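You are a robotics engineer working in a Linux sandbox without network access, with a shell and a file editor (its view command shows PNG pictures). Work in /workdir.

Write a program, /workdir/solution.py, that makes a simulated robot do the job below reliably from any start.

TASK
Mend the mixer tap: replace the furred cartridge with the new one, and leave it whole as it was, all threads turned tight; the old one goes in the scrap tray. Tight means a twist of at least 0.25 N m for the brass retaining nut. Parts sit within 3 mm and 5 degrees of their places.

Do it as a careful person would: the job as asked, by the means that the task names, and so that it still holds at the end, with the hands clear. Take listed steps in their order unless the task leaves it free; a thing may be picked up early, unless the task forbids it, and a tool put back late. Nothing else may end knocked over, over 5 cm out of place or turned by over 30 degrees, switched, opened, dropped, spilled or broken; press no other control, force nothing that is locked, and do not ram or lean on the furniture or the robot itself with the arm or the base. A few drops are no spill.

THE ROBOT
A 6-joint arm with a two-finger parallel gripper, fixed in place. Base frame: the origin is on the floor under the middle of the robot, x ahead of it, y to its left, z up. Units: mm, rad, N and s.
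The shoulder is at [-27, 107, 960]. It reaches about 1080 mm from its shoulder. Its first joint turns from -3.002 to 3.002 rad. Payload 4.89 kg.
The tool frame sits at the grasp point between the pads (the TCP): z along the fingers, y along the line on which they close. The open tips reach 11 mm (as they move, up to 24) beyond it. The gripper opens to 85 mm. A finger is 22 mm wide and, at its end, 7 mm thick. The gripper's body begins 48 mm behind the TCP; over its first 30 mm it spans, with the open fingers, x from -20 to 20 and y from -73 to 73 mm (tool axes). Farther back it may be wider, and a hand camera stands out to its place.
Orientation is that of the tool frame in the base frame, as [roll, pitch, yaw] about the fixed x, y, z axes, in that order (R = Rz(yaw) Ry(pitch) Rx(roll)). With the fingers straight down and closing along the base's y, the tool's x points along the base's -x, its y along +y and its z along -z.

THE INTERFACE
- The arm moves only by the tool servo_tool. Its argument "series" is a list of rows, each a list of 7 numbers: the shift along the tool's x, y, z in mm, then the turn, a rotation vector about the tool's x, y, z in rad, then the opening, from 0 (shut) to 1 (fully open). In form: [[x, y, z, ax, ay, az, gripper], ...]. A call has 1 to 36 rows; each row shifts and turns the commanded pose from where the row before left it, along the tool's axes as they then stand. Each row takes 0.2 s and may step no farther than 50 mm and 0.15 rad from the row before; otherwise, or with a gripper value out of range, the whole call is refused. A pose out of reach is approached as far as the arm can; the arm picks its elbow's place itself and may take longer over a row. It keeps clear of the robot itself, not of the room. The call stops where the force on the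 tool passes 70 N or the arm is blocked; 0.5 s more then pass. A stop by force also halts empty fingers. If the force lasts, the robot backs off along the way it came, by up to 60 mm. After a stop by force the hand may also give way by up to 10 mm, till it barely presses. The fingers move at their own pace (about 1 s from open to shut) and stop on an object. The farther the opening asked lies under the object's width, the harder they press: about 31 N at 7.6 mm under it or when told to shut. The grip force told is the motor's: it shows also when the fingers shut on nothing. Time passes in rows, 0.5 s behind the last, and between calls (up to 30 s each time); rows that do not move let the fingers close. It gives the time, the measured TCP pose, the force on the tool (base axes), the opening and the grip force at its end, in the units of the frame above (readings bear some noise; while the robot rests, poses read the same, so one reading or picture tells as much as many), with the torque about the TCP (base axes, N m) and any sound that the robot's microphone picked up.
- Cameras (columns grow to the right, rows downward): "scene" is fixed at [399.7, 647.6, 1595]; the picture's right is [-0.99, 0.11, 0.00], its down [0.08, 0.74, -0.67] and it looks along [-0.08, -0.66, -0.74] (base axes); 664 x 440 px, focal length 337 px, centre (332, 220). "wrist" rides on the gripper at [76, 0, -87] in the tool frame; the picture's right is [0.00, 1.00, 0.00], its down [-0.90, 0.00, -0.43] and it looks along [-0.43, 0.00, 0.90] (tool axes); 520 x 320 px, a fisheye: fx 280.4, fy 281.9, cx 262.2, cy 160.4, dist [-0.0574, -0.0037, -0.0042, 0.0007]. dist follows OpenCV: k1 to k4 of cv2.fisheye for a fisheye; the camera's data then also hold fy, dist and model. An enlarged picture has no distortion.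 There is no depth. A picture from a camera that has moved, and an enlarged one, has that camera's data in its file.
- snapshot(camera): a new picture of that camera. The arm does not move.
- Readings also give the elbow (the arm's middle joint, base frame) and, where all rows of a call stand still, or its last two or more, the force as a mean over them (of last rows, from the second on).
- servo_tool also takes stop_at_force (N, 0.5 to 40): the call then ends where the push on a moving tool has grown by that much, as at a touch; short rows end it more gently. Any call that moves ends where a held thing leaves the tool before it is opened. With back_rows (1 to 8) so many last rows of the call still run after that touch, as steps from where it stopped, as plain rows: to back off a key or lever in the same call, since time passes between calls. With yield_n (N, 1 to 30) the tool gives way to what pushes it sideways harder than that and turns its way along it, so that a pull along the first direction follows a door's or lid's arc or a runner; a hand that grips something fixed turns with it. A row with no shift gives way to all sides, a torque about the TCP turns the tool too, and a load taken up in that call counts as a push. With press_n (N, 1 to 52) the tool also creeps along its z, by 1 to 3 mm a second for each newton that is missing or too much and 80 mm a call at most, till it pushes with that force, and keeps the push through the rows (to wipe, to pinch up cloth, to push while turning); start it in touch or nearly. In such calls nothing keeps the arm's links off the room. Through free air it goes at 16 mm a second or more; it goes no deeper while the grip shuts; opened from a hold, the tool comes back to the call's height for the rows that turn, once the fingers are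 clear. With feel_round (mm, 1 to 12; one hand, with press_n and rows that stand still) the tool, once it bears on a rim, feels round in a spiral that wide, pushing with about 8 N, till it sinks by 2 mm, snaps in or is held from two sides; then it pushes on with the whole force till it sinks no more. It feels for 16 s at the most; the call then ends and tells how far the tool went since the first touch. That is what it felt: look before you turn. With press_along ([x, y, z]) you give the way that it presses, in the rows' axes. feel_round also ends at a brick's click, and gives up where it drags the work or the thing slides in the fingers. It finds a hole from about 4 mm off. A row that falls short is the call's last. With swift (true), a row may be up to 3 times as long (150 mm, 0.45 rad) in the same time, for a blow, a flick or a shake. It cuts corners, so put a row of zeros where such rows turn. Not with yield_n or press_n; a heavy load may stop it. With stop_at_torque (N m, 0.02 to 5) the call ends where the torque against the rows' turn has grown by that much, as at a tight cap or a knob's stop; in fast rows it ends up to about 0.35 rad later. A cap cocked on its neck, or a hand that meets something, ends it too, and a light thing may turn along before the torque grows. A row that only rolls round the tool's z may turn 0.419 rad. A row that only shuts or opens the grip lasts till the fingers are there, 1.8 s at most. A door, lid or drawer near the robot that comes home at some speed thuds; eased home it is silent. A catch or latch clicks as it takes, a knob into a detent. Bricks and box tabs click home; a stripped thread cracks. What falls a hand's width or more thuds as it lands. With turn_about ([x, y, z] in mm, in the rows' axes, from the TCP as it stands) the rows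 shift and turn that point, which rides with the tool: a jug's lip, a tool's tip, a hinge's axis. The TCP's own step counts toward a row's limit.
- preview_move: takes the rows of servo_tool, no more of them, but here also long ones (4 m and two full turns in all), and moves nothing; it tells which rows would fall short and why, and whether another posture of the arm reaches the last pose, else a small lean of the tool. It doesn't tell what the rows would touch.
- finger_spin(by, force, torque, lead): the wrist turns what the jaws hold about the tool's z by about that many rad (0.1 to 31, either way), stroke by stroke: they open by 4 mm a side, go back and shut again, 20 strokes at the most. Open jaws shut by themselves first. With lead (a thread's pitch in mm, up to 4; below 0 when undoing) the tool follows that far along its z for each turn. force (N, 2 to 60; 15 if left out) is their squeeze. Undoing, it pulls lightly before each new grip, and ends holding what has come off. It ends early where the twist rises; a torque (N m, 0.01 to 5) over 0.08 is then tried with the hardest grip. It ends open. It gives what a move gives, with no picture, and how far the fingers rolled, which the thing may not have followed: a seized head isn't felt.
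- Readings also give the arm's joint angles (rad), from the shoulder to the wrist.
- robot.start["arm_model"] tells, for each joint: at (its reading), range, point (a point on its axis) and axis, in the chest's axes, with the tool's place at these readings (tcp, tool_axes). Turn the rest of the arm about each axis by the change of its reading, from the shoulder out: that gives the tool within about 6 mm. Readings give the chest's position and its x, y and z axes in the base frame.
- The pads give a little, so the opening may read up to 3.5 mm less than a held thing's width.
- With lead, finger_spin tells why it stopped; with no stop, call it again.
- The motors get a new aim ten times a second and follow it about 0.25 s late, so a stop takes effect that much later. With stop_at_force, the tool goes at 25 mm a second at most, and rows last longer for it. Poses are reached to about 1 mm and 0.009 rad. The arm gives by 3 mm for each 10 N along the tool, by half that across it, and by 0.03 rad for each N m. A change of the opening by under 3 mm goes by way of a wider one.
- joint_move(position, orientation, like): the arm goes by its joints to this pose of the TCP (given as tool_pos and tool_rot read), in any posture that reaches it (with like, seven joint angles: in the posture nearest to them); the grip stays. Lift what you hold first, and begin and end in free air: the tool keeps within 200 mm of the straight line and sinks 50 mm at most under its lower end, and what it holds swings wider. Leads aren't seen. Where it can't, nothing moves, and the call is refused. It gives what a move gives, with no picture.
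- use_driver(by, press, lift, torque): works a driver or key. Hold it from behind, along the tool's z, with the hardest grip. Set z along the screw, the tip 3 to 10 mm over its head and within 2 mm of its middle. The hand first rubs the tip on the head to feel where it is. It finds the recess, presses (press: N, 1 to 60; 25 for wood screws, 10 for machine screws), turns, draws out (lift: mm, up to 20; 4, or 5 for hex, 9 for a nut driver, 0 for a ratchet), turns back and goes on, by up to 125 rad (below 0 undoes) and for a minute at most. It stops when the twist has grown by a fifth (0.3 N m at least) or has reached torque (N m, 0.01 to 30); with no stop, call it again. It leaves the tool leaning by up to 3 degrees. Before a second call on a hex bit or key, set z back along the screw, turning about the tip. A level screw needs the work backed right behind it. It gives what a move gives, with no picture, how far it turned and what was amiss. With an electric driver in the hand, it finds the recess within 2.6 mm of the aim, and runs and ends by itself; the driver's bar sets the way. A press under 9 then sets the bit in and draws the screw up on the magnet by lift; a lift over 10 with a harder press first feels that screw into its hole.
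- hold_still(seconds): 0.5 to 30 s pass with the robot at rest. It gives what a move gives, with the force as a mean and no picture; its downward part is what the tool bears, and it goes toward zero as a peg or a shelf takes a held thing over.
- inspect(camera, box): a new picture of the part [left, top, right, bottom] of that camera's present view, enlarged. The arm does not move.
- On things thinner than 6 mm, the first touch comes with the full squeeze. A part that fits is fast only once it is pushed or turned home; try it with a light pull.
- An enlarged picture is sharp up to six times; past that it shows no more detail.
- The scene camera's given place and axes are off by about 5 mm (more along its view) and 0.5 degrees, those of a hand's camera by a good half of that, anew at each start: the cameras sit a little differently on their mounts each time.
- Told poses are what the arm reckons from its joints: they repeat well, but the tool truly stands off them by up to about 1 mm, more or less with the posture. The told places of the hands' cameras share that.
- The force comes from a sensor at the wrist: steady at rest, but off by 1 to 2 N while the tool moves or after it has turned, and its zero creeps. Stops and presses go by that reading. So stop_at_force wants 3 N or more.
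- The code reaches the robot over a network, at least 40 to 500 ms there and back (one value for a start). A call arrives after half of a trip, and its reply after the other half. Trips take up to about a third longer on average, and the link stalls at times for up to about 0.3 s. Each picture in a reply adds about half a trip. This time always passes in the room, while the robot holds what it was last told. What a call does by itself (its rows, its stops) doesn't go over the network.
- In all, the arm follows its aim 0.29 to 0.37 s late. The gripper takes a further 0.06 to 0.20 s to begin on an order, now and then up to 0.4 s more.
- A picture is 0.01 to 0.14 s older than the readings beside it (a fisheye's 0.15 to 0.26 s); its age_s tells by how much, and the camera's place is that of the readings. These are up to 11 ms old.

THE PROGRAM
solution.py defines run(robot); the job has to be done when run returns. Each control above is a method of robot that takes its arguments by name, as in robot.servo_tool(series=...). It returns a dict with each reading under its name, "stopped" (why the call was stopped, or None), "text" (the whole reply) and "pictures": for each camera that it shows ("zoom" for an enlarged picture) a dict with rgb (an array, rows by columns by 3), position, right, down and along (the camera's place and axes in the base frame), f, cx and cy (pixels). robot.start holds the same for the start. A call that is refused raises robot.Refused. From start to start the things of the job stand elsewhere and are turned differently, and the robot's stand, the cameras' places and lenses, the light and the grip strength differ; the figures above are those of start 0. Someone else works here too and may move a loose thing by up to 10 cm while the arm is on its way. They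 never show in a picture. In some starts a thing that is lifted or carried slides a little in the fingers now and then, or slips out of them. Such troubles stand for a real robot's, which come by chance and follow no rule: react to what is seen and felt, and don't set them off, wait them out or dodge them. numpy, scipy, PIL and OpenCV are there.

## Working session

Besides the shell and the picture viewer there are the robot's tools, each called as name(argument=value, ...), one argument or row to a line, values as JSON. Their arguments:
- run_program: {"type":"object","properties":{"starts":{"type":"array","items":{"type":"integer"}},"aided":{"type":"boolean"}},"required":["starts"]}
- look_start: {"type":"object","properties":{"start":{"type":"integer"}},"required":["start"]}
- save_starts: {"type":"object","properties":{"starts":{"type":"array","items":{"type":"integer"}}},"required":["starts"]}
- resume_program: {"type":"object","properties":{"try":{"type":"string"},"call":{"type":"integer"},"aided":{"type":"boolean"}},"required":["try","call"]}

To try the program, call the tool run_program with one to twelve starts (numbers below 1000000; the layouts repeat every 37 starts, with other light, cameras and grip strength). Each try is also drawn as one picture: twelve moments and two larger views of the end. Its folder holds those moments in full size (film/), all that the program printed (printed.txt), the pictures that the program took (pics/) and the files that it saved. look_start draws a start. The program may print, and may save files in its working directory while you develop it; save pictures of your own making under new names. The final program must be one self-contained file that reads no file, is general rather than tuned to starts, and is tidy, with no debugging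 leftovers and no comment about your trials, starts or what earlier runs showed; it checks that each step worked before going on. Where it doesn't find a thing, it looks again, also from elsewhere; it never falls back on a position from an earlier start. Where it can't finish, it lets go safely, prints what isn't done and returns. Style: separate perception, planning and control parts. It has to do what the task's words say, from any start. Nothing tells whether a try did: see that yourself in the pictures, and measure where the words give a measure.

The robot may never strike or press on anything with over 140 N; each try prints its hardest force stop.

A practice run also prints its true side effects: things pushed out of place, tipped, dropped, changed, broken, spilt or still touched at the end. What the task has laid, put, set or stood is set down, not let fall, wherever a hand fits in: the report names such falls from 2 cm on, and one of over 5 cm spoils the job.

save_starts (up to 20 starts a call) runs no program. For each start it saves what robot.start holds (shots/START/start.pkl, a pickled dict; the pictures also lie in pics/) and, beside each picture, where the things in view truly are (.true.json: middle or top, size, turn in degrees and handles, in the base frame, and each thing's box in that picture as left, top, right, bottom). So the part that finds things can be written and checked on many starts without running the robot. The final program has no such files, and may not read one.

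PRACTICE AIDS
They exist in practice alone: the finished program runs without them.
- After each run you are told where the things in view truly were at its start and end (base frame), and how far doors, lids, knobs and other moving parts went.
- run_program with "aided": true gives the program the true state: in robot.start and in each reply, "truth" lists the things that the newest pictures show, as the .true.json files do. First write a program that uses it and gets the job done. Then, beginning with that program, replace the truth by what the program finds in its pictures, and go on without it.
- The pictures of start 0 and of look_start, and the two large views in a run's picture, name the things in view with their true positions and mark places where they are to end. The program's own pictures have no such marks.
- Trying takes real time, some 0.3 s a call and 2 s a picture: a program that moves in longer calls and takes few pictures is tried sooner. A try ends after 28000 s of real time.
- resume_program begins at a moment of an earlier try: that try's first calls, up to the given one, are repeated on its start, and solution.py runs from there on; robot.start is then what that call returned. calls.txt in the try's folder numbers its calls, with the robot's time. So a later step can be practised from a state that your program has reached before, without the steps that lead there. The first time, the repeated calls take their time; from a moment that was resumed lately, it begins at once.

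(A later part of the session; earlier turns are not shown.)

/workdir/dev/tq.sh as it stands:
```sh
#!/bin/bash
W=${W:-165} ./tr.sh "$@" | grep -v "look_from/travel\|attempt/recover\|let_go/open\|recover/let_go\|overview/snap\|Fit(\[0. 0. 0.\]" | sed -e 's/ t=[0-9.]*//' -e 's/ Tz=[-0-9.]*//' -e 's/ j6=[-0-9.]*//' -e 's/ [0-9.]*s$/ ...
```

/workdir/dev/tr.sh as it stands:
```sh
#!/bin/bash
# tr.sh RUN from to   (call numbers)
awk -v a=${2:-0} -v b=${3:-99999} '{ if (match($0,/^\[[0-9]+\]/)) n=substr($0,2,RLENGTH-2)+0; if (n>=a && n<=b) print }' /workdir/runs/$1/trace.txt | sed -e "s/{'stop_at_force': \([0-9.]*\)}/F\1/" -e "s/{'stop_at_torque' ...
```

run_program(
  starts=[26,4,9,10,11,12,17,18,24,28,33,34],
  aided=true,
)

```text
start 26: the program ran to its end; ended at 617 s after 274 calls; force stops 0; side effects: none; picture: runs/021_start26/film.png
truly, at the start (base frame, mm): new cartridge middle [710.0, -313.0, 780.0], turned 120.0 degrees; chrome dome cover middle [817.0, -427.0, 888.0], turned -135.0 degrees; tap lever middle [799.0, -409.0, 923.0], turned -135.0 degrees; scrap tray top [712.0, -525.0, 753.0], turned -78.0 degrees
truly, at the end (base frame, mm): new cartridge middle [710.0, -313.0, 780.0], turned 120.0 degrees; heat limiter ring middle [609.0, -530.0, 754.0], turned -134.0 degrees; brass retaining nut middle [806.0, -317.0, 758.0], turned 95.0 degrees; chrome dome cover middle [911.0, -211.0, 762.0], turned -135.0 degrees; tap lever middle [845.0, -271.0, 770.0], turned -135.0 degrees; furred cartridge middle [749.0, -542.0, 779.0], turned 126.0 degrees; scrap tray top [721.0, -566.0, 753.0], turned -104.0 degrees; scrap tray middle [721.0, -566.0, 764.0], turned -104.0 degrees; mixer tap body middle [808.0, -449.0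, 812.0], turned -19.0 degrees; tap repair work board middle [799.0, -410.0, 744.0], turned -135.0 degrees; mixer tap leaflet middle [1008.0, -620.0, 873.0], turned -149.0 degrees; parcel work board middle [856.0, -466.0, 602.0], turned -135.0 degrees
DROP 80 dome [  85. -220.   74.]
DROP 130 retaining nut [ -0.   0. 196.]
Setback (take off the retaining nut): the nut does not turn.
DROP 162 retaining nut [ 86. -71. 224.]
DROP 197 furred cartridge [  6. 144. 198.]
Stopped: the furred cartridge is nowhere to be seen. Not done: put the furred cartridge in the scrap tray; fit the new cartridge; fit the retaining nut; fit the dome; fit the limiter ring; fit the lever; see that the furred cartridge is still in the tray.
calls 275 cpu 100

start 4: the program ran to its end; ended at 446 s after 225 calls; force stops 0; side effects: none; picture: runs/021_start4/film.png
truly, at the start (base frame, mm): new cartridge middle [562.0, -284.0, 758.0], turned 50.0 degrees; chrome dome cover middle [817.0, -286.0, 888.0], turned -135.0 degrees; tap lever middle [799.0, -268.0, 923.0], turned -135.0 degrees; scrap tray top [690.0, -435.0, 753.0], turned -135.0 degrees
truly, at the end (base frame, mm): new cartridge middle [622.0, -360.0, 789.0], turned -34.0 degrees; heat limiter ring middle [913.0, -71.0, 754.0], turned -135.0 degrees; brass retaining nut middle [817.0, -286.0, 885.0], turned -135.0 degrees; chrome dome cover middle [806.0, -289.0, 909.0], turned -139.0 degrees; tap lever middle [873.0, -158.0, 770.0], turned -135.0 degrees; furred cartridge middle [817.0, -286.0, 887.0], turned -135.0 degrees; scrap tray top [690.0, -435.0, 753.0], turned -135.0 degrees; mixer tap leaflet middle [914.0, -497.0, 873.0], turned -130.0 degrees; scrap tray middle [690.0, -435.0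, 764.0], turned -135.0 degrees; mixer tap body middle [800.0, -269.0, 812.0], turned -135.0 degrees; tap repair work board middle [799.0, -268.0, 744.0], turned -135.0 degrees
DROP 38 new cartridge [181. 179.  43.]
DROP 88 limiter ring [  0.  -0. 214.]
DROP 123 dome [ 33.  55. 223.]
Stopped: the dome is nowhere to be seen. Not done: take off the dome; take off the retaining nut; put the furred cartridge in the scrap tray; fit the new cartridge; fit the retaining nut; fit the dome; fit the limiter ring; fit the lever; see that the furred cartridge is still in the tray.
calls 226 cpu 116

start 9: the program ran to its end; ended at 1072 s after 482 calls; force stops 0; side effects: none; picture: runs/021_start9/film.png
truly, at the start (base frame, mm): new cartridge middle [578.0, -365.0, 789.0], turned -17.0 degrees; chrome dome cover middle [781.0, -321.0, 888.0], turned -135.0 degrees; tap lever middle [763.0, -303.0, 923.0], turned -135.0 degrees; scrap tray top [654.0, -470.0, 753.0], turned -135.0 degrees
truly, at the end (base frame, mm): chrome dome cover middle [782.0, -322.0, 888.0], turned -143.0 degrees; tap lever middle [764.0, -304.0, 923.0], turned -135.0 degrees; furred cartridge middle [655.0, -470.0, 793.0], turned -135.0 degrees; scrap tray top [655.0, -470.0, 753.0], turned -135.0 degrees; scrap tray middle [655.0, -470.0, 764.0], turned -135.0 degrees; mixer tap body middle [766.0, -305.0, 812.0], turned -135.0 degrees; tap repair work board middle [764.0, -304.0, 744.0], turned -135.0 degrees; mixer tap leaflet middle [947.0, -568.0, 873.0], turned -140.0 degrees
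DROP 42 lever [ -1.  -0. 233.]
DROP 108 lever [  37. -177.  152.]
DROP 215 retaining nut [ -1.  -0. 225.]
DROP 269 new cartridge [111. 174.  92.]
Setback (fit the retaining nut): the fingers met something on their way to a part.
The nut was tightened to 0.44 N m.
calls 483 cpu 130

start 10: the program ran to its end; ended at 1192 s after 560 calls; force stops 0; side effects: none; picture: runs/021_start10/film.png
truly, at the start (base frame, mm): new cartridge middle [703.0, -201.0, 758.0], turned 42.0 degrees; chrome dome cover middle [852.0, -321.0, 888.0], turned -135.0 degrees; tap lever middle [834.0, -303.0, 923.0], turned -135.0 degrees; scrap tray top [725.0, -470.0, 753.0], turned -135.0 degrees
truly, at the end (base frame, mm): chrome dome cover middle [852.0, -322.0, 888.0], turned 123.0 degrees; tap lever middle [834.0, -304.0, 923.0], turned -135.0 degrees; furred cartridge middle [724.0, -471.0, 793.0], turned 166.0 degrees; scrap tray top [725.0, -470.0, 753.0], turned -135.0 degrees; scrap tray middle [725.0, -470.0, 764.0], turned -135.0 degrees; mixer tap body middle [835.0, -305.0, 812.0], turned -135.0 degrees; tap repair work board middle [834.0, -304.0, 744.0], turned -135.0 degrees; mixer tap leaflet middle [1048.0, -532.0, 873.0], turned -134.0 degrees
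Setback (stand the new cartridge ready): the fingers closed to 20 mm on a part of 35 mm.
DROP 51 new cartridge [173. -35.  52.]
DROP 65 new cartridge [175. -18. 147.]
DROP 90 lever [ -0.   0. 223.]
DROP 122 limiter ring [ 66. 109. 209.]
DROP 138 dome [ -0.  -0. 193.]
DROP 222 furred cartridge [-13. 159. 190.]
DROP 246 furred cartridge [-25.  97.  91.]
The nut was tightened to 0.50 N m.
DROP 373 dome [ 21.  35. 221.]
DROP 505 limiter ring [ 48.  80. 157.]
calls 561 cpu 180

start 11: the program ran to its end; ended at 585 s after 272 calls; force stops 0; side effects: none; picture: runs/021_start11/film.png
truly, at the start (base frame, mm): new cartridge middle [613.0, -386.0, 789.0], turned -116.0 degrees; chrome dome cover middle [817.0, -357.0, 888.0], turned -135.0 degrees; tap lever middle [799.0, -339.0, 923.0], turned -135.0 degrees; scrap tray top [690.0, -505.0, 753.0], turned -135.0 degrees
truly, at the end (base frame, mm): new cartridge middle [818.0, -357.0, 887.0], turned -136.0 degrees; heat limiter ring middle [730.0, -385.0, 754.0], turned -134.0 degrees; brass retaining nut middle [703.0, -418.0, 771.0], turned 53.0 degrees; chrome dome cover middle [904.0, -148.0, 762.0], turned -135.0 degrees; tap lever middle [859.0, -214.0, 770.0], turned -135.0 degrees; furred cartridge middle [690.0, -506.0, 793.0], turned -135.0 degrees; scrap tray top [690.0, -506.0, 753.0], turned -135.0 degrees; scrap tray middle [690.0, -506.0, 764.0], turned -135.0 degrees; mixer tap leaflet middle [988.0, -554.0, 873.0], turned -154.0 degrees; mixer tap body middle [801.0, -340.0, 812.0], turned -135.0 degrees; tap repair work board middle [799.0, -339.0, 744.0], turned -135.0 degrees; parcel work board middle [856.0, -396.0, 602.0], turned -135.0 degrees
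DROP 60 limiter ring [ 65. 114. 207.]
Setback (fit the retaining nut): the fingers met something on their way to a part.
DROP 203 retaining nut [ 17.  34. 221.]
Stopped: the retaining nut is nowhere to be seen. Not done: fit the retaining nut; fit the dome; fit the limiter ring; fit the lever; see that the furred cartridge is still in the tray.
calls 273 cpu 72

start 12: the program ran to its end; ended at 451 s after 222 calls; force stops 0; side effects: none; picture: runs/021_start12/film.png
truly, at the start (base frame, mm): new cartridge middle [644.0, -380.0, 789.0], turned -65.0 degrees; chrome dome cover middle [852.0, -322.0, 888.0], turned -135.0 degrees; tap lever middle [834.0, -304.0, 923.0], turned -135.0 degrees; scrap tray top [725.0, -470.0, 753.0], turned -135.0 degrees
truly, at the end (base frame, mm): new cartridge middle [861.0, -290.0, 892.0], turned 18.0 degrees; heat limiter ring middle [944.0, -128.0, 754.0], turned -135.0 degrees; brass retaining nut middle [783.0, -395.0, 758.0], turned -76.0 degrees; chrome dome cover middle [721.0, -344.0, 762.0], turned 166.0 degrees; tap lever middle [875.0, -173.0, 770.0], turned -135.0 degrees; furred cartridge middle [725.0, -470.0, 793.0], turned -134.0 degrees; scrap tray top [725.0, -470.0, 753.0], turned -135.0 degrees; scrap tray middle [725.0, -470.0, 764.0], turned -135.0 degrees; mixer tap body middle [836.0, -304.0, 812.0], turned -135.0 degrees; mixer tap leaflet middle [1030.0, -498.0, 873.0], turned -139.0 degrees; tap repair work board middle [835.0, -304.0, 744.0], turned -135.0 degrees
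DROP 132 retaining nut [ -5. 100. 225.]
DROP 169 new cartridge [  1.  -1. 199.]
Stopped: the new cartridge is nowhere to be seen. Not done: fit the new cartridge; fit the retaining nut; fit the dome; fit the limiter ring; fit the lever; see that the furred cartridge is still in the tray.
calls 223 cpu 78

start 17: the program ran to its end; ended at 745 s after 373 calls; force stops 0; side effects: mixer worn was dropped, not set down; picture: runs/021_start17/film.png
truly, at the start (base frame, mm): new cartridge middle [707.0, -325.0, 789.0], turned -62.0 degrees; chrome dome cover middle [781.0, -251.0, 888.0], turned -135.0 degrees; tap lever middle [763.0, -233.0, 923.0], turned -135.0 degrees; scrap tray top [654.0, -399.0, 753.0], turned -135.0 degrees; mixer tap body middle [765.0, -234.0, 812.0], turned -135.0 degrees
truly, at the end (base frame, mm): chrome dome cover middle [783.0, -252.0, 888.0], turned -135.0 degrees; tap lever middle [765.0, -233.0, 923.0], turned -135.0 degrees; furred cartridge middle [655.0, -399.0, 793.0], turned -136.0 degrees; scrap tray top [655.0, -400.0, 753.0], turned -135.0 degrees; scrap tray middle [655.0, -400.0, 764.0], turned -135.0 degrees; mixer tap body middle [766.0, -235.0, 812.0], turned -135.0 degrees; mixer tap leaflet middle [928.0, -429.0, 873.0], turned -127.0 degrees; tap repair work board middle [764.0, -233.0, 744.0], turned -135.0 degrees
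DROP 76 dome [ -0.  -0. 224.]
DROP 166 furred cartridge [-17. 196. 198.]
DROP 198 new cartridge [ -0. 105.  91.]
The nut was tightened to 0.44 N m.
calls 374 cpu 57

start 18: the program ran to its end; ended at 1042 s after 505 calls; force stops 0; side effects: mixer lever on the floor; mixer cartridge was dropped, not set down; mixer lever was dropped, not set down; mixer nut was dropped, not set down; picture: runs/021_start18/film.png
truly, at the start (base frame, mm): new cartridge middle [580.0, -246.0, 757.0], turned 47.0 degrees; chrome dome cover middle [781.0, -321.0, 888.0], turned -135.0 degrees; tap lever middle [763.0, -303.0, 923.0], turned -135.0 degrees; scrap tray top [654.0, -470.0, 753.0], turned -135.0 degrees
truly, at the end (base frame, mm): new cartridge middle [782.0, -322.0, 887.0], turned 43.0 degrees; heat limiter ring middle [782.0, -322.0, 906.0], turned 15.0 degrees; brass retaining nut middle [782.0, -322.0, 885.0], turned 166.0 degrees; chrome dome cover middle [782.0, -322.0, 888.0], turned -135.0 degrees; tap lever middle [1019.0, -371.0, 36.0], turned 128.0 degrees; furred cartridge middle [654.0, -471.0, 793.0], turned -135.0 degrees; scrap tray top [654.0, -470.0, 753.0], turned -135.0 degrees; scrap tray middle [654.0, -470.0, 764.0], turned -135.0 degrees; mixer tap body middle [765.0, -305.0, 812.0], turned -135.0 degrees; mixer tap leaflet middle [966.0, -540.0, 873.0], turned -141.0 degrees; tap repair work board middle [764.0, -304.0, 744.0], turned -135.0 degrees
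DROP 76 limiter ring [  56. -210.  205.]
DROP 139 retaining nut [ -24. -203.  140.]
DROP 175 new cartridge [ 42.  80. 196.]
DROP 214 retaining nut [ -23. -178.   48.]
The nut was tightened to 0.47 N m.
DROP 326 limiter ring [  46. -174.  214.]
DROP 367 lever [  -5. -129.   43.]
DROP 387 lever [ -1.  -0. 233.]
Stopped: the lever is nowhere to be seen. Not done: fit the lever; see that the furred cartridge is still in the tray.
calls 506 cpu 193

start 24: the program ran to its end; ended at 821 s after 404 calls; force stops 0; side effects: none; picture: runs/021_start24/film.png
truly, at the start (base frame, mm): new cartridge middle [525.0, -357.0, 780.0], turned -36.0 degrees; chrome dome cover middle [746.0, -357.0, 888.0], turned -135.0 degrees; tap lever middle [728.0, -339.0, 923.0], turned -135.0 degrees; scrap tray top [619.0, -505.0, 753.0], turned -135.0 degrees
truly, at the end (base frame, mm): chrome dome cover middle [749.0, -359.0, 888.0], turned 1.0 degrees; tap lever middle [732.0, -340.0, 923.0], turned -137.0 degrees; furred cartridge middle [619.0, -506.0, 793.0], turned -135.0 degrees; scrap tray top [619.0, -505.0, 753.0], turned -135.0 degrees; scrap tray middle [619.0, -505.0, 764.0], turned -135.0 degrees; mixer tap body middle [733.0, -342.0, 812.0], turned -136.0 degrees; tap repair work board middle [729.0, -339.0, 744.0], turned -135.0 degrees; mixer tap leaflet middle [896.0, -562.0, 873.0], turned -124.0 degrees
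DROP 74 dome [ -0.   0. 211.]
DROP 143 retaining nut [ 85. 210. 205.]
DROP 199 retaining nut [ 76. 188.  43.]
The nut was tightened to 0.45 N m.
DROP 282 dome [  21. -110.  218.]
calls 405 cpu 73

start 28: the program ran to its end; ended at 1282 s after 609 calls; force stops 0; side effects: none; picture: runs/021_start28/film.png
truly, at the start (base frame, mm): new cartridge middle [861.0, 275.0, 789.0], turned 132.0 degrees; chrome dome cover middle [830.0, 375.0, 888.0], turned -90.0 degrees; tap lever middle [804.0, 375.0, 923.0], turned -90.0 degrees; scrap tray top [707.0, 194.0, 753.0], turned 113.0 degrees
truly, at the end (base frame, mm): chrome dome cover middle [830.0, 375.0, 888.0], turned -161.0 degrees; tap lever middle [805.0, 375.0, 923.0], turned -90.0 degrees; furred cartridge middle [722.0, 187.0, 793.0], turned -105.0 degrees; scrap tray top [707.0, 194.0, 753.0], turned 113.0 degrees; scrap tray middle [707.0, 194.0, 764.0], turned 113.0 degrees; mixer tap body middle [807.0, 375.0, 812.0], turned -90.0 degrees; tap repair work board middle [805.0, 375.0, 744.0], turned -90.0 degrees; mixer tap leaflet middle [1100.0, 255.0, 873.0], turned -103.0 degrees
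DROP 78 dome [ -6.  73. 219.]
DROP 171 retaining nut [  69. -160.  219.]
DROP 212 furred cartridge [ -0.   0. 198.]
DROP 229 furred cartridge [ 25. 230. 104.]
DROP 263 new cartridge [  1.   0. 202.]
DROP 315 retaining nut [  83. -220.   44.]
The nut was tightened to 0.49 N m.
DROP 441 lever [ 19. -34. 232.]
DROP 513 lever [  81. -144.   73.]
Setback (fit the lever): the fingers closed to 34 mm on a part of 49 mm.
calls 610 cpu 199

start 33: the program ran to its end; ended at 1099 s after 592 calls; force stops 0; side effects: none; picture: runs/021_start33/film.png
truly, at the start (base frame, mm): new cartridge middle [735.0, 219.0, 789.0], turned 106.0 degrees; chrome dome cover middle [830.0, 375.0, 888.0], turned -90.0 degrees; tap lever middle [804.0, 375.0, 923.0], turned -90.0 degrees; scrap tray top [845.0, 180.0, 753.0], turned -90.0 degrees
truly, at the end (base frame, mm): chrome dome cover middle [826.0, 374.0, 888.0], turned -89.0 degrees; tap lever middle [800.0, 375.0, 923.0], turned -90.0 degrees; furred cartridge middle [844.0, 179.0, 793.0], turned -91.0 degrees; scrap tray top [844.0, 180.0, 753.0], turned -90.0 degrees; scrap tray middle [844.0, 180.0, 764.0], turned -90.0 degrees; mixer tap body middle [802.0, 374.0, 812.0], turned -90.0 degrees; tap repair work board middle [804.0, 375.0, 744.0], turned -90.0 degrees; mixer tap leaflet middle [1104.0, 347.0, 873.0], turned -98.0 degrees
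DROP 59 limiter ring [  1.  -1. 220.]
DROP 76 limiter ring [  75. -200.   75.]
DROP 178 new cartridge [ 96. 156.  92.]
Setback (fit the retaining nut): the retaining nut does not find its way in.
DROP 306 retaining nut [ 76. 105. 224.]
Setback (fit the retaining nut): the retaining nut does not find its way in.
The nut was tightened to 0.44 N m.
calls 593 cpu 78

start 34: the program ran to its end; ended at 878 s after 386 calls; force stops 0; side effects: none; picture: runs/021_start34/film.png
truly, at the start (base frame, mm): new cartridge middle [722.0, 240.0, 789.0], turned -147.0 degrees; chrome dome cover middle [830.0, 375.0, 888.0], turned -90.0 degrees; tap lever middle [804.0, 375.0, 923.0], turned -90.0 degrees; scrap tray top [845.0, 180.0, 753.0], turned -90.0 degrees
truly, at the end (base frame, mm): chrome dome cover middle [830.0, 375.0, 888.0], turned -123.0 degrees; tap lever middle [804.0, 375.0, 923.0], turned -90.0 degrees; furred cartridge middle [845.0, 180.0, 793.0], turned -90.0 degrees; scrap tray top [845.0, 180.0, 753.0], turned -90.0 degrees; scrap tray middle [845.0, 180.0, 764.0], turned -90.0 degrees; mixer tap body middle [806.0, 375.0, 812.0], turned -90.0 degrees; tap repair work board middle [805.0, 375.0, 744.0], turned -90.0 degrees; mixer tap leaflet middle [1136.0, 411.0, 873.0], turned -90.0 degrees
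DROP 61 limiter ring [ 54. 120. 135.]
The nut was tightened to 0.63 N m.
DROP 262 dome [ 25. -69. 219.]
DROP 276 dome [-17. -97. 135.]
calls 387 cpu 66
```

```bash
cd /workdir/dev; W=140 ./tr.sh 021_start26 128 158 | grep -v "look_from\|attempt/rec" | sed -e 's/ t=[0-9.]*//'; echo; ./tq.sh 021_start33 215 236 | grep -v "look$\|travel\|settle" | cut -c1-135; grep -A8 "bring/close_up" ../runs/021_start33/trace.txt | grep "nut\|close_up" | sed 's/  */ /g' | cut -c1-150
```

```text
[128] unscrew/advance n3 p=[816.7 -427.1 910.4] F=[1.4 4.4 -4.9] Tz=-0.05 w=42.0 j6=-1.976 
[129] lift_off/take_off n4 p=[816.7 -427.3 917.2] F=[1.4 4.3 -5.0] Tz=-0.05 w=42.0 j6=-1.976 
[130] lift_off/take_off n5 p=[816.8 -427.4 944.8] F=[1.1 4.7 -4.4] Tz=-0.06 w=51.9 j6=-1.976 DROP: the held thing left the tool 
>>> DROP 130 retaining nut [ -0. 0. 196.]
>>> Setback (take off the retaining nut): the part has slipped from the fingers.
[132] let_go/open n1 p=[816.8 -427.4 944.8] F=[1.2 4.4 -4.4] Tz=-0.06 w=43.2 j6=-1.976 
[133] recover/let_go n4 p=[816.0 -426.4 999.9] F=[1.4 4.5 -4.6] Tz=-0.05 w=43.2 j6=-1.976 
[135] look_at/close_up inspect
 TRUE brass retaining nut [817.0 -427.0 890.0] -13.0 0 [881.0 898.0]
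 TRUE tap lever [845.0 -271.0 770.0] -135.0 0 [749.0 790.0]
 TRUE mixer tap body [800.0 -410.0 812.0] -135.0 0 [749.0 875.0]
[137] look_at/close_up inspect
 * fit_anyhow retaining nut -> Fit([ 816.8 -427.1 880.4] b[ 0.1 -0. 131.7] h1.5 l0.3 q=0.91/0.89 seen=748) 2.9s
 * examine retaining nut -> [ 816.8 -427.1 880.4] b[ 0.1 -0. 131.7] h1.5 l0.3 6.7s
[139] measure_tap/close_up inspect
 * fit_tap -> Fit([ 816.1 -426.8 748.9] b[0.8 0.3 0.2] h0.1 l0.1 q=0.78/0.77 seen=1007) 0.2s
 * fit_on_tap retaining nut -> Fit([ 816.4 -426.7 880.9] b[ 0.6 -0. 132.2] h1.5 l0.4 q=0.90/0.86 seen=392) 0.5s
 * check_tap retaining nut -> [ -0. -0.1 132.2] r[ 0. -0.4 1.3] 0.7s
[140] close_on/travel n16 p=[816.3 -426.6 959.2] F=[-0.8 -2.6 3.0] Tz=0.04 w=58.0 j6=2.182 
[141] close_on/feel n11 F5 p=[815.8 -426.4 906.1] F=[0.0 0.2 0.1] Tz=0.0 w=58.0 j6=2.182 
[142] close_on/settle n2 p=[817.0 -427.0 905.0] F=[0.0 -0.1 -0.2] Tz=0.0 w=58.0 j6=2.182 
[143] close_on/settle n2 p=[816.0 -426.7 905.0] F=[0.2 0.5 -0.1] Tz=0.01 w=58.0 j6=2.182 
[144] close_on/grip n1 p=[816.1 -427.2 905.3] F=[-0.2 -2.3 -0.4] Tz=0.0 w=42.0 j6=2.19 
[145] unscrew/advance n3 p=[816.1 -427.2 905.3] F=[0.0 -2.7 -0.5] Tz=0.01 w=42.0 j6=2.19 
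[146] turn_nut/roll n12 T0.7 p=[816.4 -426.8 905.3] F=[0.5 2.3 -3.0] Tz=-0.13 w=42.0 j6=0.112 stopped in row 12: the torque grew by 
>>> Setback (take off the retaining nut): the nut does not turn.
[148] let_go/open n1 p=[816.4 -426.8 905.3] F=[1.0 2.2 -2.9] Tz=-0.04 w=58.0 j6=0.112 
[149] recover/let_go n4 p=[816.4 -426.8 960.5] F=[0.7 2.5 -3.2] Tz=-0.04 w=58.0 j6=0.112 
[151] measure_tap/close_up inspect
 TRUE brass retaining nut [816.0 -426.0 890.0] 105.0 0 [881.0 898.0]
 TRUE chrome dome cover [911.0 -211.0 762.0] -135.0 0 [749.0 775.0]
 TRUE furred cartridge [816.0 -426.0 887.0] -19.0 0 [847.0 927.0]
 TRUE mixer tap body [808.0 -449.0 812.0] -19.0 0 [749.0 875.0]
 TRUE scrap tray [721.0 -565.0 764.0] -105.0 0 [749.0 779.0]
 * fit_tap -> Fit([ 815.2 -426.1 749. ] b[1.9 0.4 0.3] h-1.5 l0.1 q=0.43/0.36 seen=1012) 0.2s
 * fit_tap -> Fit([ 815.3 -426.1 749. ] b[1.9 0.4 0.3] h19.9 l0.1 q=0.45/0.37 seen=1119) 0.7s
 * fit_on_tap retaining nut -> Fit([ 815.6 -426. 880.4] b[ 1.7 0.1 131.7] h-0.4 l0.5 q=0.91/0.87 seen=392) 0.6s
 * check_tap retaining nut -> [ -0.1 0. 131.7] r[ -0.1 -0.5 -20.3] 1.6s
[152] close_on/travel n17 p=[815.7 -426.7 960.1] F=[-0.2 -0.2 0.6] Tz=-0.01 w=58.3 j6=2.21 
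[153] close_on/feel n11 F5 p=[815.2 -426.5 906.0] F=[-0.2 0.1 0.1] Tz=0.0 w=58.0 j6=2.208 
[154] close_on/settle n2 p=[815.5 -426.4 905.2] F=[0.2 -0.1 -0.1] Tz=-0.01 w=58.0 j6=2.22 
[155] close_on/grip n1 p=[815.5 -426.4 905.3] F=[0.1 -0.2 0.2] Tz=-0.01 w=42.0 j6=2.22 
[156] unscrew/advance n3 p=[815.7 -426.7 907.2] F=[-0.6 0.2 -1.0] Tz=-0.01 w=42.0 j6=2.22 
[157] turn_nut/roll n12 T0.7 p=[816.0 -426.3 906.6] F=[3.7 1.0 -2.2] Tz=-0.02 w=42.0 j6=0.124 
[158] turn_nut/roll n10 T0.7 p=[815.9 -426.1 907.5] F=[1.7 4.0 -5.1] Tz=-0.04 w=42.0 j6=-1.97 

[215] insert/feel n4 F5 p=[826.3 376.4 932.3] F=[0.1 0.4 0.0] w=34.7 
[218] insert/feel n36 F4.5 p=[826.3 375.2 901.9] F=[0.9 0.2 -0.6] w=34.7 
[219] insert/feel n8 F4.5 p=[826.2 375.4 899.7] F=[-0.1 0.5 0.2] w=34.7 STOP8
[220] push_on/press n16 {'press_n': 10} p=[826.6 375.4 899.5] F=[-1.3 -0.2 8.8] w=34.7 
[222] install/let_go n4 p=[826.7 375.6 948.9] F=[-0.3 0.1 -0.8] w=50.7 
[224] measure_tap/close_up inspect
 TRUE new cartridge [830.0 375.0 887.0] 89.0 0 [847.0 927.0]
 * fit_tap -> Fit([826.8 375.3 748. ] b[ 1.8 0.2 -0.1] h-0.2 l0.2 q=0.77/0.76 seen=1099)
 * fit_on_tap new cartridge -> Fit([827.4 375. 846.2] b[ 1.2 0.4 98.1] h-0.3 l0.2 q=0.82/0.81 seen=371)
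 * check_tap new cartridge -> [-0.2 0.3 98.1] r[-0. -0.2 -0.1]
>>> Done: fit the new cartridge.
 * fit_standing retaining nut -> Fit([743.3 274.5 748.1] b[ 85.2 101.1 0. ] h59.5 l0.0 q=0.88/0.85 seen=462)
 * examine retaining nut -> [743.3 274.5 748.1] b[ 85.2 101.1 0. ] h59.5 l0.0
 * fitting_grasp retaining nut -> Grasp([ 0. 0. 24.4] z[0.0 -0.0 -1.0] y[0.0 -1.0 0.0] 58)
[229] close_on/feel n11 F5 p=[742.7 274.6 773.6] F=[0.4 -0.5 0.6] w=58.5 
[232] close_on/grip n1 p=[743.7 274.2 772.8] F=[-0.1 -1.1 0.0] w=42.1 
[233] bring/pick n5 p=[743.7 274.4 795.4] F=[-0.3 -0.4 -1.1] w=42.1 
[236] bring/close_up inspect
 TRUE brass retaining nut [830.0 373.0 958.0] -76.0 0 [950.0 967.0]
 * fit_held retaining nut -> Fit([828.9 373.7 948.8] b[ -0.3 1.8 200.7] h13.7 l0.2 q=0.87/0.83 seen=467)
[214] bring/close_up inspect
[236] bring/close_up inspect
 TRUE brass retaining nut [830.0, 373.0, 958.0] -76.0 0 [950.0, 967.0]
 * fit_held retaining nut -> Fit([828.9 373.7 948.8] b[ -0.3 1.8 200.7] h13.7 l0.2 q=0.87/0.83 seen=467) 0.8s
[350] bring/close_up inspect
 TRUE brass retaining nut [828.0, 375.0, 958.0] -136.0 0 [949.0, 966.0]
 * fit_held retaining nut -> Fit([826.7 374.9 947.7] b[ 1.9 0.5 199.6] h73.9 l0.0 q=0.86/0.81 seen=467) 0.7s
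[453] bring/close_up inspect
 TRUE brass retaining nut [827.0, 373.0, 952.0] -136.0 1 [943.0, 961.0]
 * fit_held retaining nut -> Fit([825.3 373.7 942.2] b[ 3.3 1.7 194.1] h74.0 l0.7 q=0.85/0.81 seen=469) 0.6s
[539] bring/close_up inspect
[559] bring/close_up inspect
[580] bring/close_up inspect
```

```bash
cd /workdir/dev; ls; wc -l src/*; ls ../runs | tail -30
```

```text
a1.py
a2.py
a3.py
a4.py
a5.py
a6.py
cal.pkl
cal1.py
core.py
dims.py
dims2.py
drops.py
e1.py
e2.py
e3.py
e4.py
e5.py
e6.py
ed.py
fa.py
layouts.pkl
lib0.py
mk.sh
mont.py
o.png
pl.py
pr.sh
sh.py
show.py
src
src_015
src_017
t1.py
t2.py
t3.py
t4.py
tq.py
tq.sh
tr.sh
wrap.py
x_reach.py
   32 src/00_head.py
   90 src/10_geometry.py
  102 src/20_shapes.py
  128 src/25_parts.py
  216 src/30_view.py
  191 src/35_scene.py
  140 src/38_parts_seen.py
  419 src/40_planning.py
  558 src/50_control.py
  204 src/60_job.py
 2080 total
018_start26
018_start27
018_start30
018_start31
018_start32
019_start0
019_start1
019_start13
019_start16
019_start2
019_start3
019_start35
019_start36
019_start5
019_start6
019_start7
019_start8
020_start26
021_start10
021_start11
021_start12
021_start17
021_start18
021_start24
021_start26
021_start28
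021_start33
021_start34
021_start4
021_start9
```

```bash
cd /workdir/dev; cat src/60_job.py
```

```text
# ======================================================================================================
# The job
# ======================================================================================================

class Job:
    ATTEMPTS = 8

    def __init__(self, robot):
        shoulder = np.add(robot.start['chest position'], robot.start['arm_model']['point'][0])
        self.arm = Arm(robot)
        self.world = World()
        self.planner = Planner(self.world, shoulder)
        self.handler = Handler(self.arm, self.world, self.planner)
        self.fitter = Fitter(self.arm, self.world, self.planner, self.handler)
        self.lookout = Lookout(self.arm, self.world, self.planner, self.handler)
        self.retrying = False

    def steps(self):
        return ([('find the tap', self.lookout.find_tap), ('measure the workplace', self.measure),
                 ('stand the new cartridge ready', functools.partial(self.make_ready, NEW))]
                + [(f'take off the {part.name}', functools.partial(self.remove, part))
                   for part in (LEVER, RING, DOME, NUT)]
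                + [('put the furred cartridge in the scrap tray', self.scrap)]
                + [(f'fit the {part.name}', functools.partial(self.install, part))
                   for part in (NEW, NUT, DOME, RING, LEVER)]
                + [('see that the furred cartridge is still in the tray', self.check_scrap)])

    def measure(self):
        lookout = self.lookout
        lookout.first_overview = lookout.overview()
        lookout.survey(lookout.first_overview)
        self.world.bumps = [shift(*next(lookout.leads(NEW, None))[:2], self.world.level)]
        lookout.calibrate()
        self.world.bumps = []
        lookout.survey(lookout.first_overview)

    def put_down(self, choose_pose, opening):
        """Set the held part down in the pose that is chosen, choosing anew if something is in the way."""
        part = self.world.held
        self.world.bumps = []
        for leeway in (9, 15, 30):
            pose = choose_pose()
            if pose is not None and self.handler.set_down(pose, opening, leeway):
                self.world.bumps = []
                return
        raise Setback(f'there is no free place for the {part.name}')

    def grasp_in_use(self):
        return Grasp(inverse(self.world.in_hand), self.arm.holding, self.arm.holding + 16)

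    def park(self):
        """Set the held part down on the board: on its foot, or as it hangs if it is far from upright."""
        part, grasp = self.world.held, self.grasp_in_use()
        attitude = self.arm.pose @ self.world.in_hand
        if lean(attitude) < 35 * DEG:
            attitude = np.eye(4)
        self.put_down(lambda: next(self.planner.parkings(part, attitude, grasp), None), grasp.opening)

    def see_on_tap(self, part):
        """Look how a part sits on the tap; gives its pose there."""
        world = self.world
        sits = self.lookout.check_tap(part)
        world.enter(part, world.tap @ (shift(z=TAP_HEIGHT) if sits is None else sits))
        if part not in world.fitted:
            raise Setback(f'the {part.name} is not seen in its place')
        return sits

    def lift_off(self, part):
        self.see_on_tap(part)
        self.fitter.take_off(part)

    def make_ready(self, part):
        """See to it that a part stands off the tap, where it can be gripped from above; gives that grasp."""
        world = self.world
        for _ in range(8):
            if part not in world.fitted:
                self.lookout.locate(part)
            if part in world.fitted:
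                self.lift_off(part)
                self.park()
                continue
            grasp = self.planner.fitting_grasp(part, world.loose[part])
            if grasp:
                return grasp
            grasp, pose = self.planner.regrasp(part, world.loose[part])
            self.handler.pick(part, grasp)
            if not self.handler.set_down(pose, grasp.opening):
                self.park()
        raise Setback(f'the {part.name} does not stay on its foot')

    def remove(self, part):
        """Take a part off and leave it standing on the board."""
        grasp = self.make_ready(part)
        if self.world.loose[part][2, 3] > self.world.level + 2:
            self.handler.pick(part, grasp)
            self.park()
            self.make_ready(part)

    def scrap(self):
        """Stand the old cartridge in the tray; one that has fallen in is left only if it cannot be gripped."""
        world = self.world
        if OLD in world.fitted:
            self.lift_off(OLD)
        else:
            try:
                self.handler.pick(OLD, self.make_ready(OLD))
            except Setback:
                if not world.in_tray(OLD):
                    raise
                self.recover()
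                return
        grasp = self.grasp_in_use()
        if world.tray is not None:
            pose = self.planner.tray_pose(OLD, grasp)
            if pose is not None:
                self.handler.travel(self.planner.lowered(shift(z=CRUISE) @ pose @ grasp.in_part))
        self.lookout.check_tray()
        self.put_down(lambda: self.planner.tray_pose(OLD, grasp), grasp.opening)
        if not self.is_scrapped():
            raise Setback('the furred cartridge is not in the tray')

    def is_scrapped(self):
        self.lookout.locate(OLD)
        if not self.world.in_tray(OLD):
            self.lookout.check_tray()
        return self.world.in_tray(OLD)

    def check_scrap(self):
        if not self.is_scrapped():
            self.scrap()

    def bring(self, part):
        """Fetch a part, hold it over its seat and look how it sits in the fingers."""
        arm, world = self.arm, self.world
        self.handler.pick(part, self.make_ready(part))
        home = self.planner.fitting_pose(part, world.in_hand, self.fitter.target(part))
        self.handler.travel(self.planner.lowered(shift(z=self.fitter.clear_height(part)) @ home))
        view = arm.close_up(apply(arm.pose @ world.in_hand, (0, 0, part.mesh.middle[2])), 50)
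        fit = fit_held(view, part, arm.pose, world.in_hand)
        if not convincing(part, fit):
            raise Setback(f'the {part.name} is not seen clearly in the fingers')
        world.in_hand = inverse(arm.pose) @ fit.pose
        if lean(FINGERS_DOWN @ world.in_hand) > 8 * DEG:
            raise Setback(f'the {part.name} has swung in the fingers')

    def install(self, part):
        world = self.world
        if self.retrying:
            self.remove(part)
            self.lookout.measure_tap(part)
        self.bring(part)
        self.fitter.push_on(part)
        self.handler.let_go(part.width + 16)
        sits = self.see_on_tap(part)
        if part is NUT:
            torque = self.fitter.screw_on(world.tap @ shift(z=sits[2, 3]) @ turn(z=heading(sits)))
            print(f'The nut was tightened to {torque:.2f} N m.')
            sits = self.see_on_tap(part)
        if not well_seated(part, sits):
            raise Setback(f'the {part.name} does not sit right')

    def recover(self):
        """Get the hand empty and clear after a setback."""
        arm, world = self.arm, self.world
        if world.board is None:
            return
        with contextlib.suppress(Setback):
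            arm.send([], still=6)
            if world.held and arm.holding:
                self.handler.rise(arm.pose[2, 3] - world.level + 45)
                self.park()
        if world.held and arm.holding:
            arm.feel(at_height(arm.pose, world.level), step=2)
        self.handler.let_go(max(arm.opening, arm.width + 16))

    def attempt(self, name, action):
        for tried in range(self.ATTEMPTS):
            self.retrying = tried > 0
            try:
                if self.retrying:
                    self.recover()
                action()
                return
            except Setback as setback:
                print(f'Setback ({name}): {setback}.')
        raise Trouble('it went wrong too often')

    def run(self):
        steps = self.steps()
        try:
            while steps:
                self.attempt(*steps[0])
                print(f'Done: {steps.pop(0)[0]}.')
        except Trouble as trouble:
            print(f'Stopped: {trouble}. Not done: ' + '; '.join(name for name, _ in steps) + '.')
            with contextlib.suppress(Setback, Trouble):
                self.recover()
        if self.world.board is not None:
            with contextlib.suppress(Setback, Trouble):
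                self.handler.rise(260)


def run(robot):
    Job(robot).run()
```

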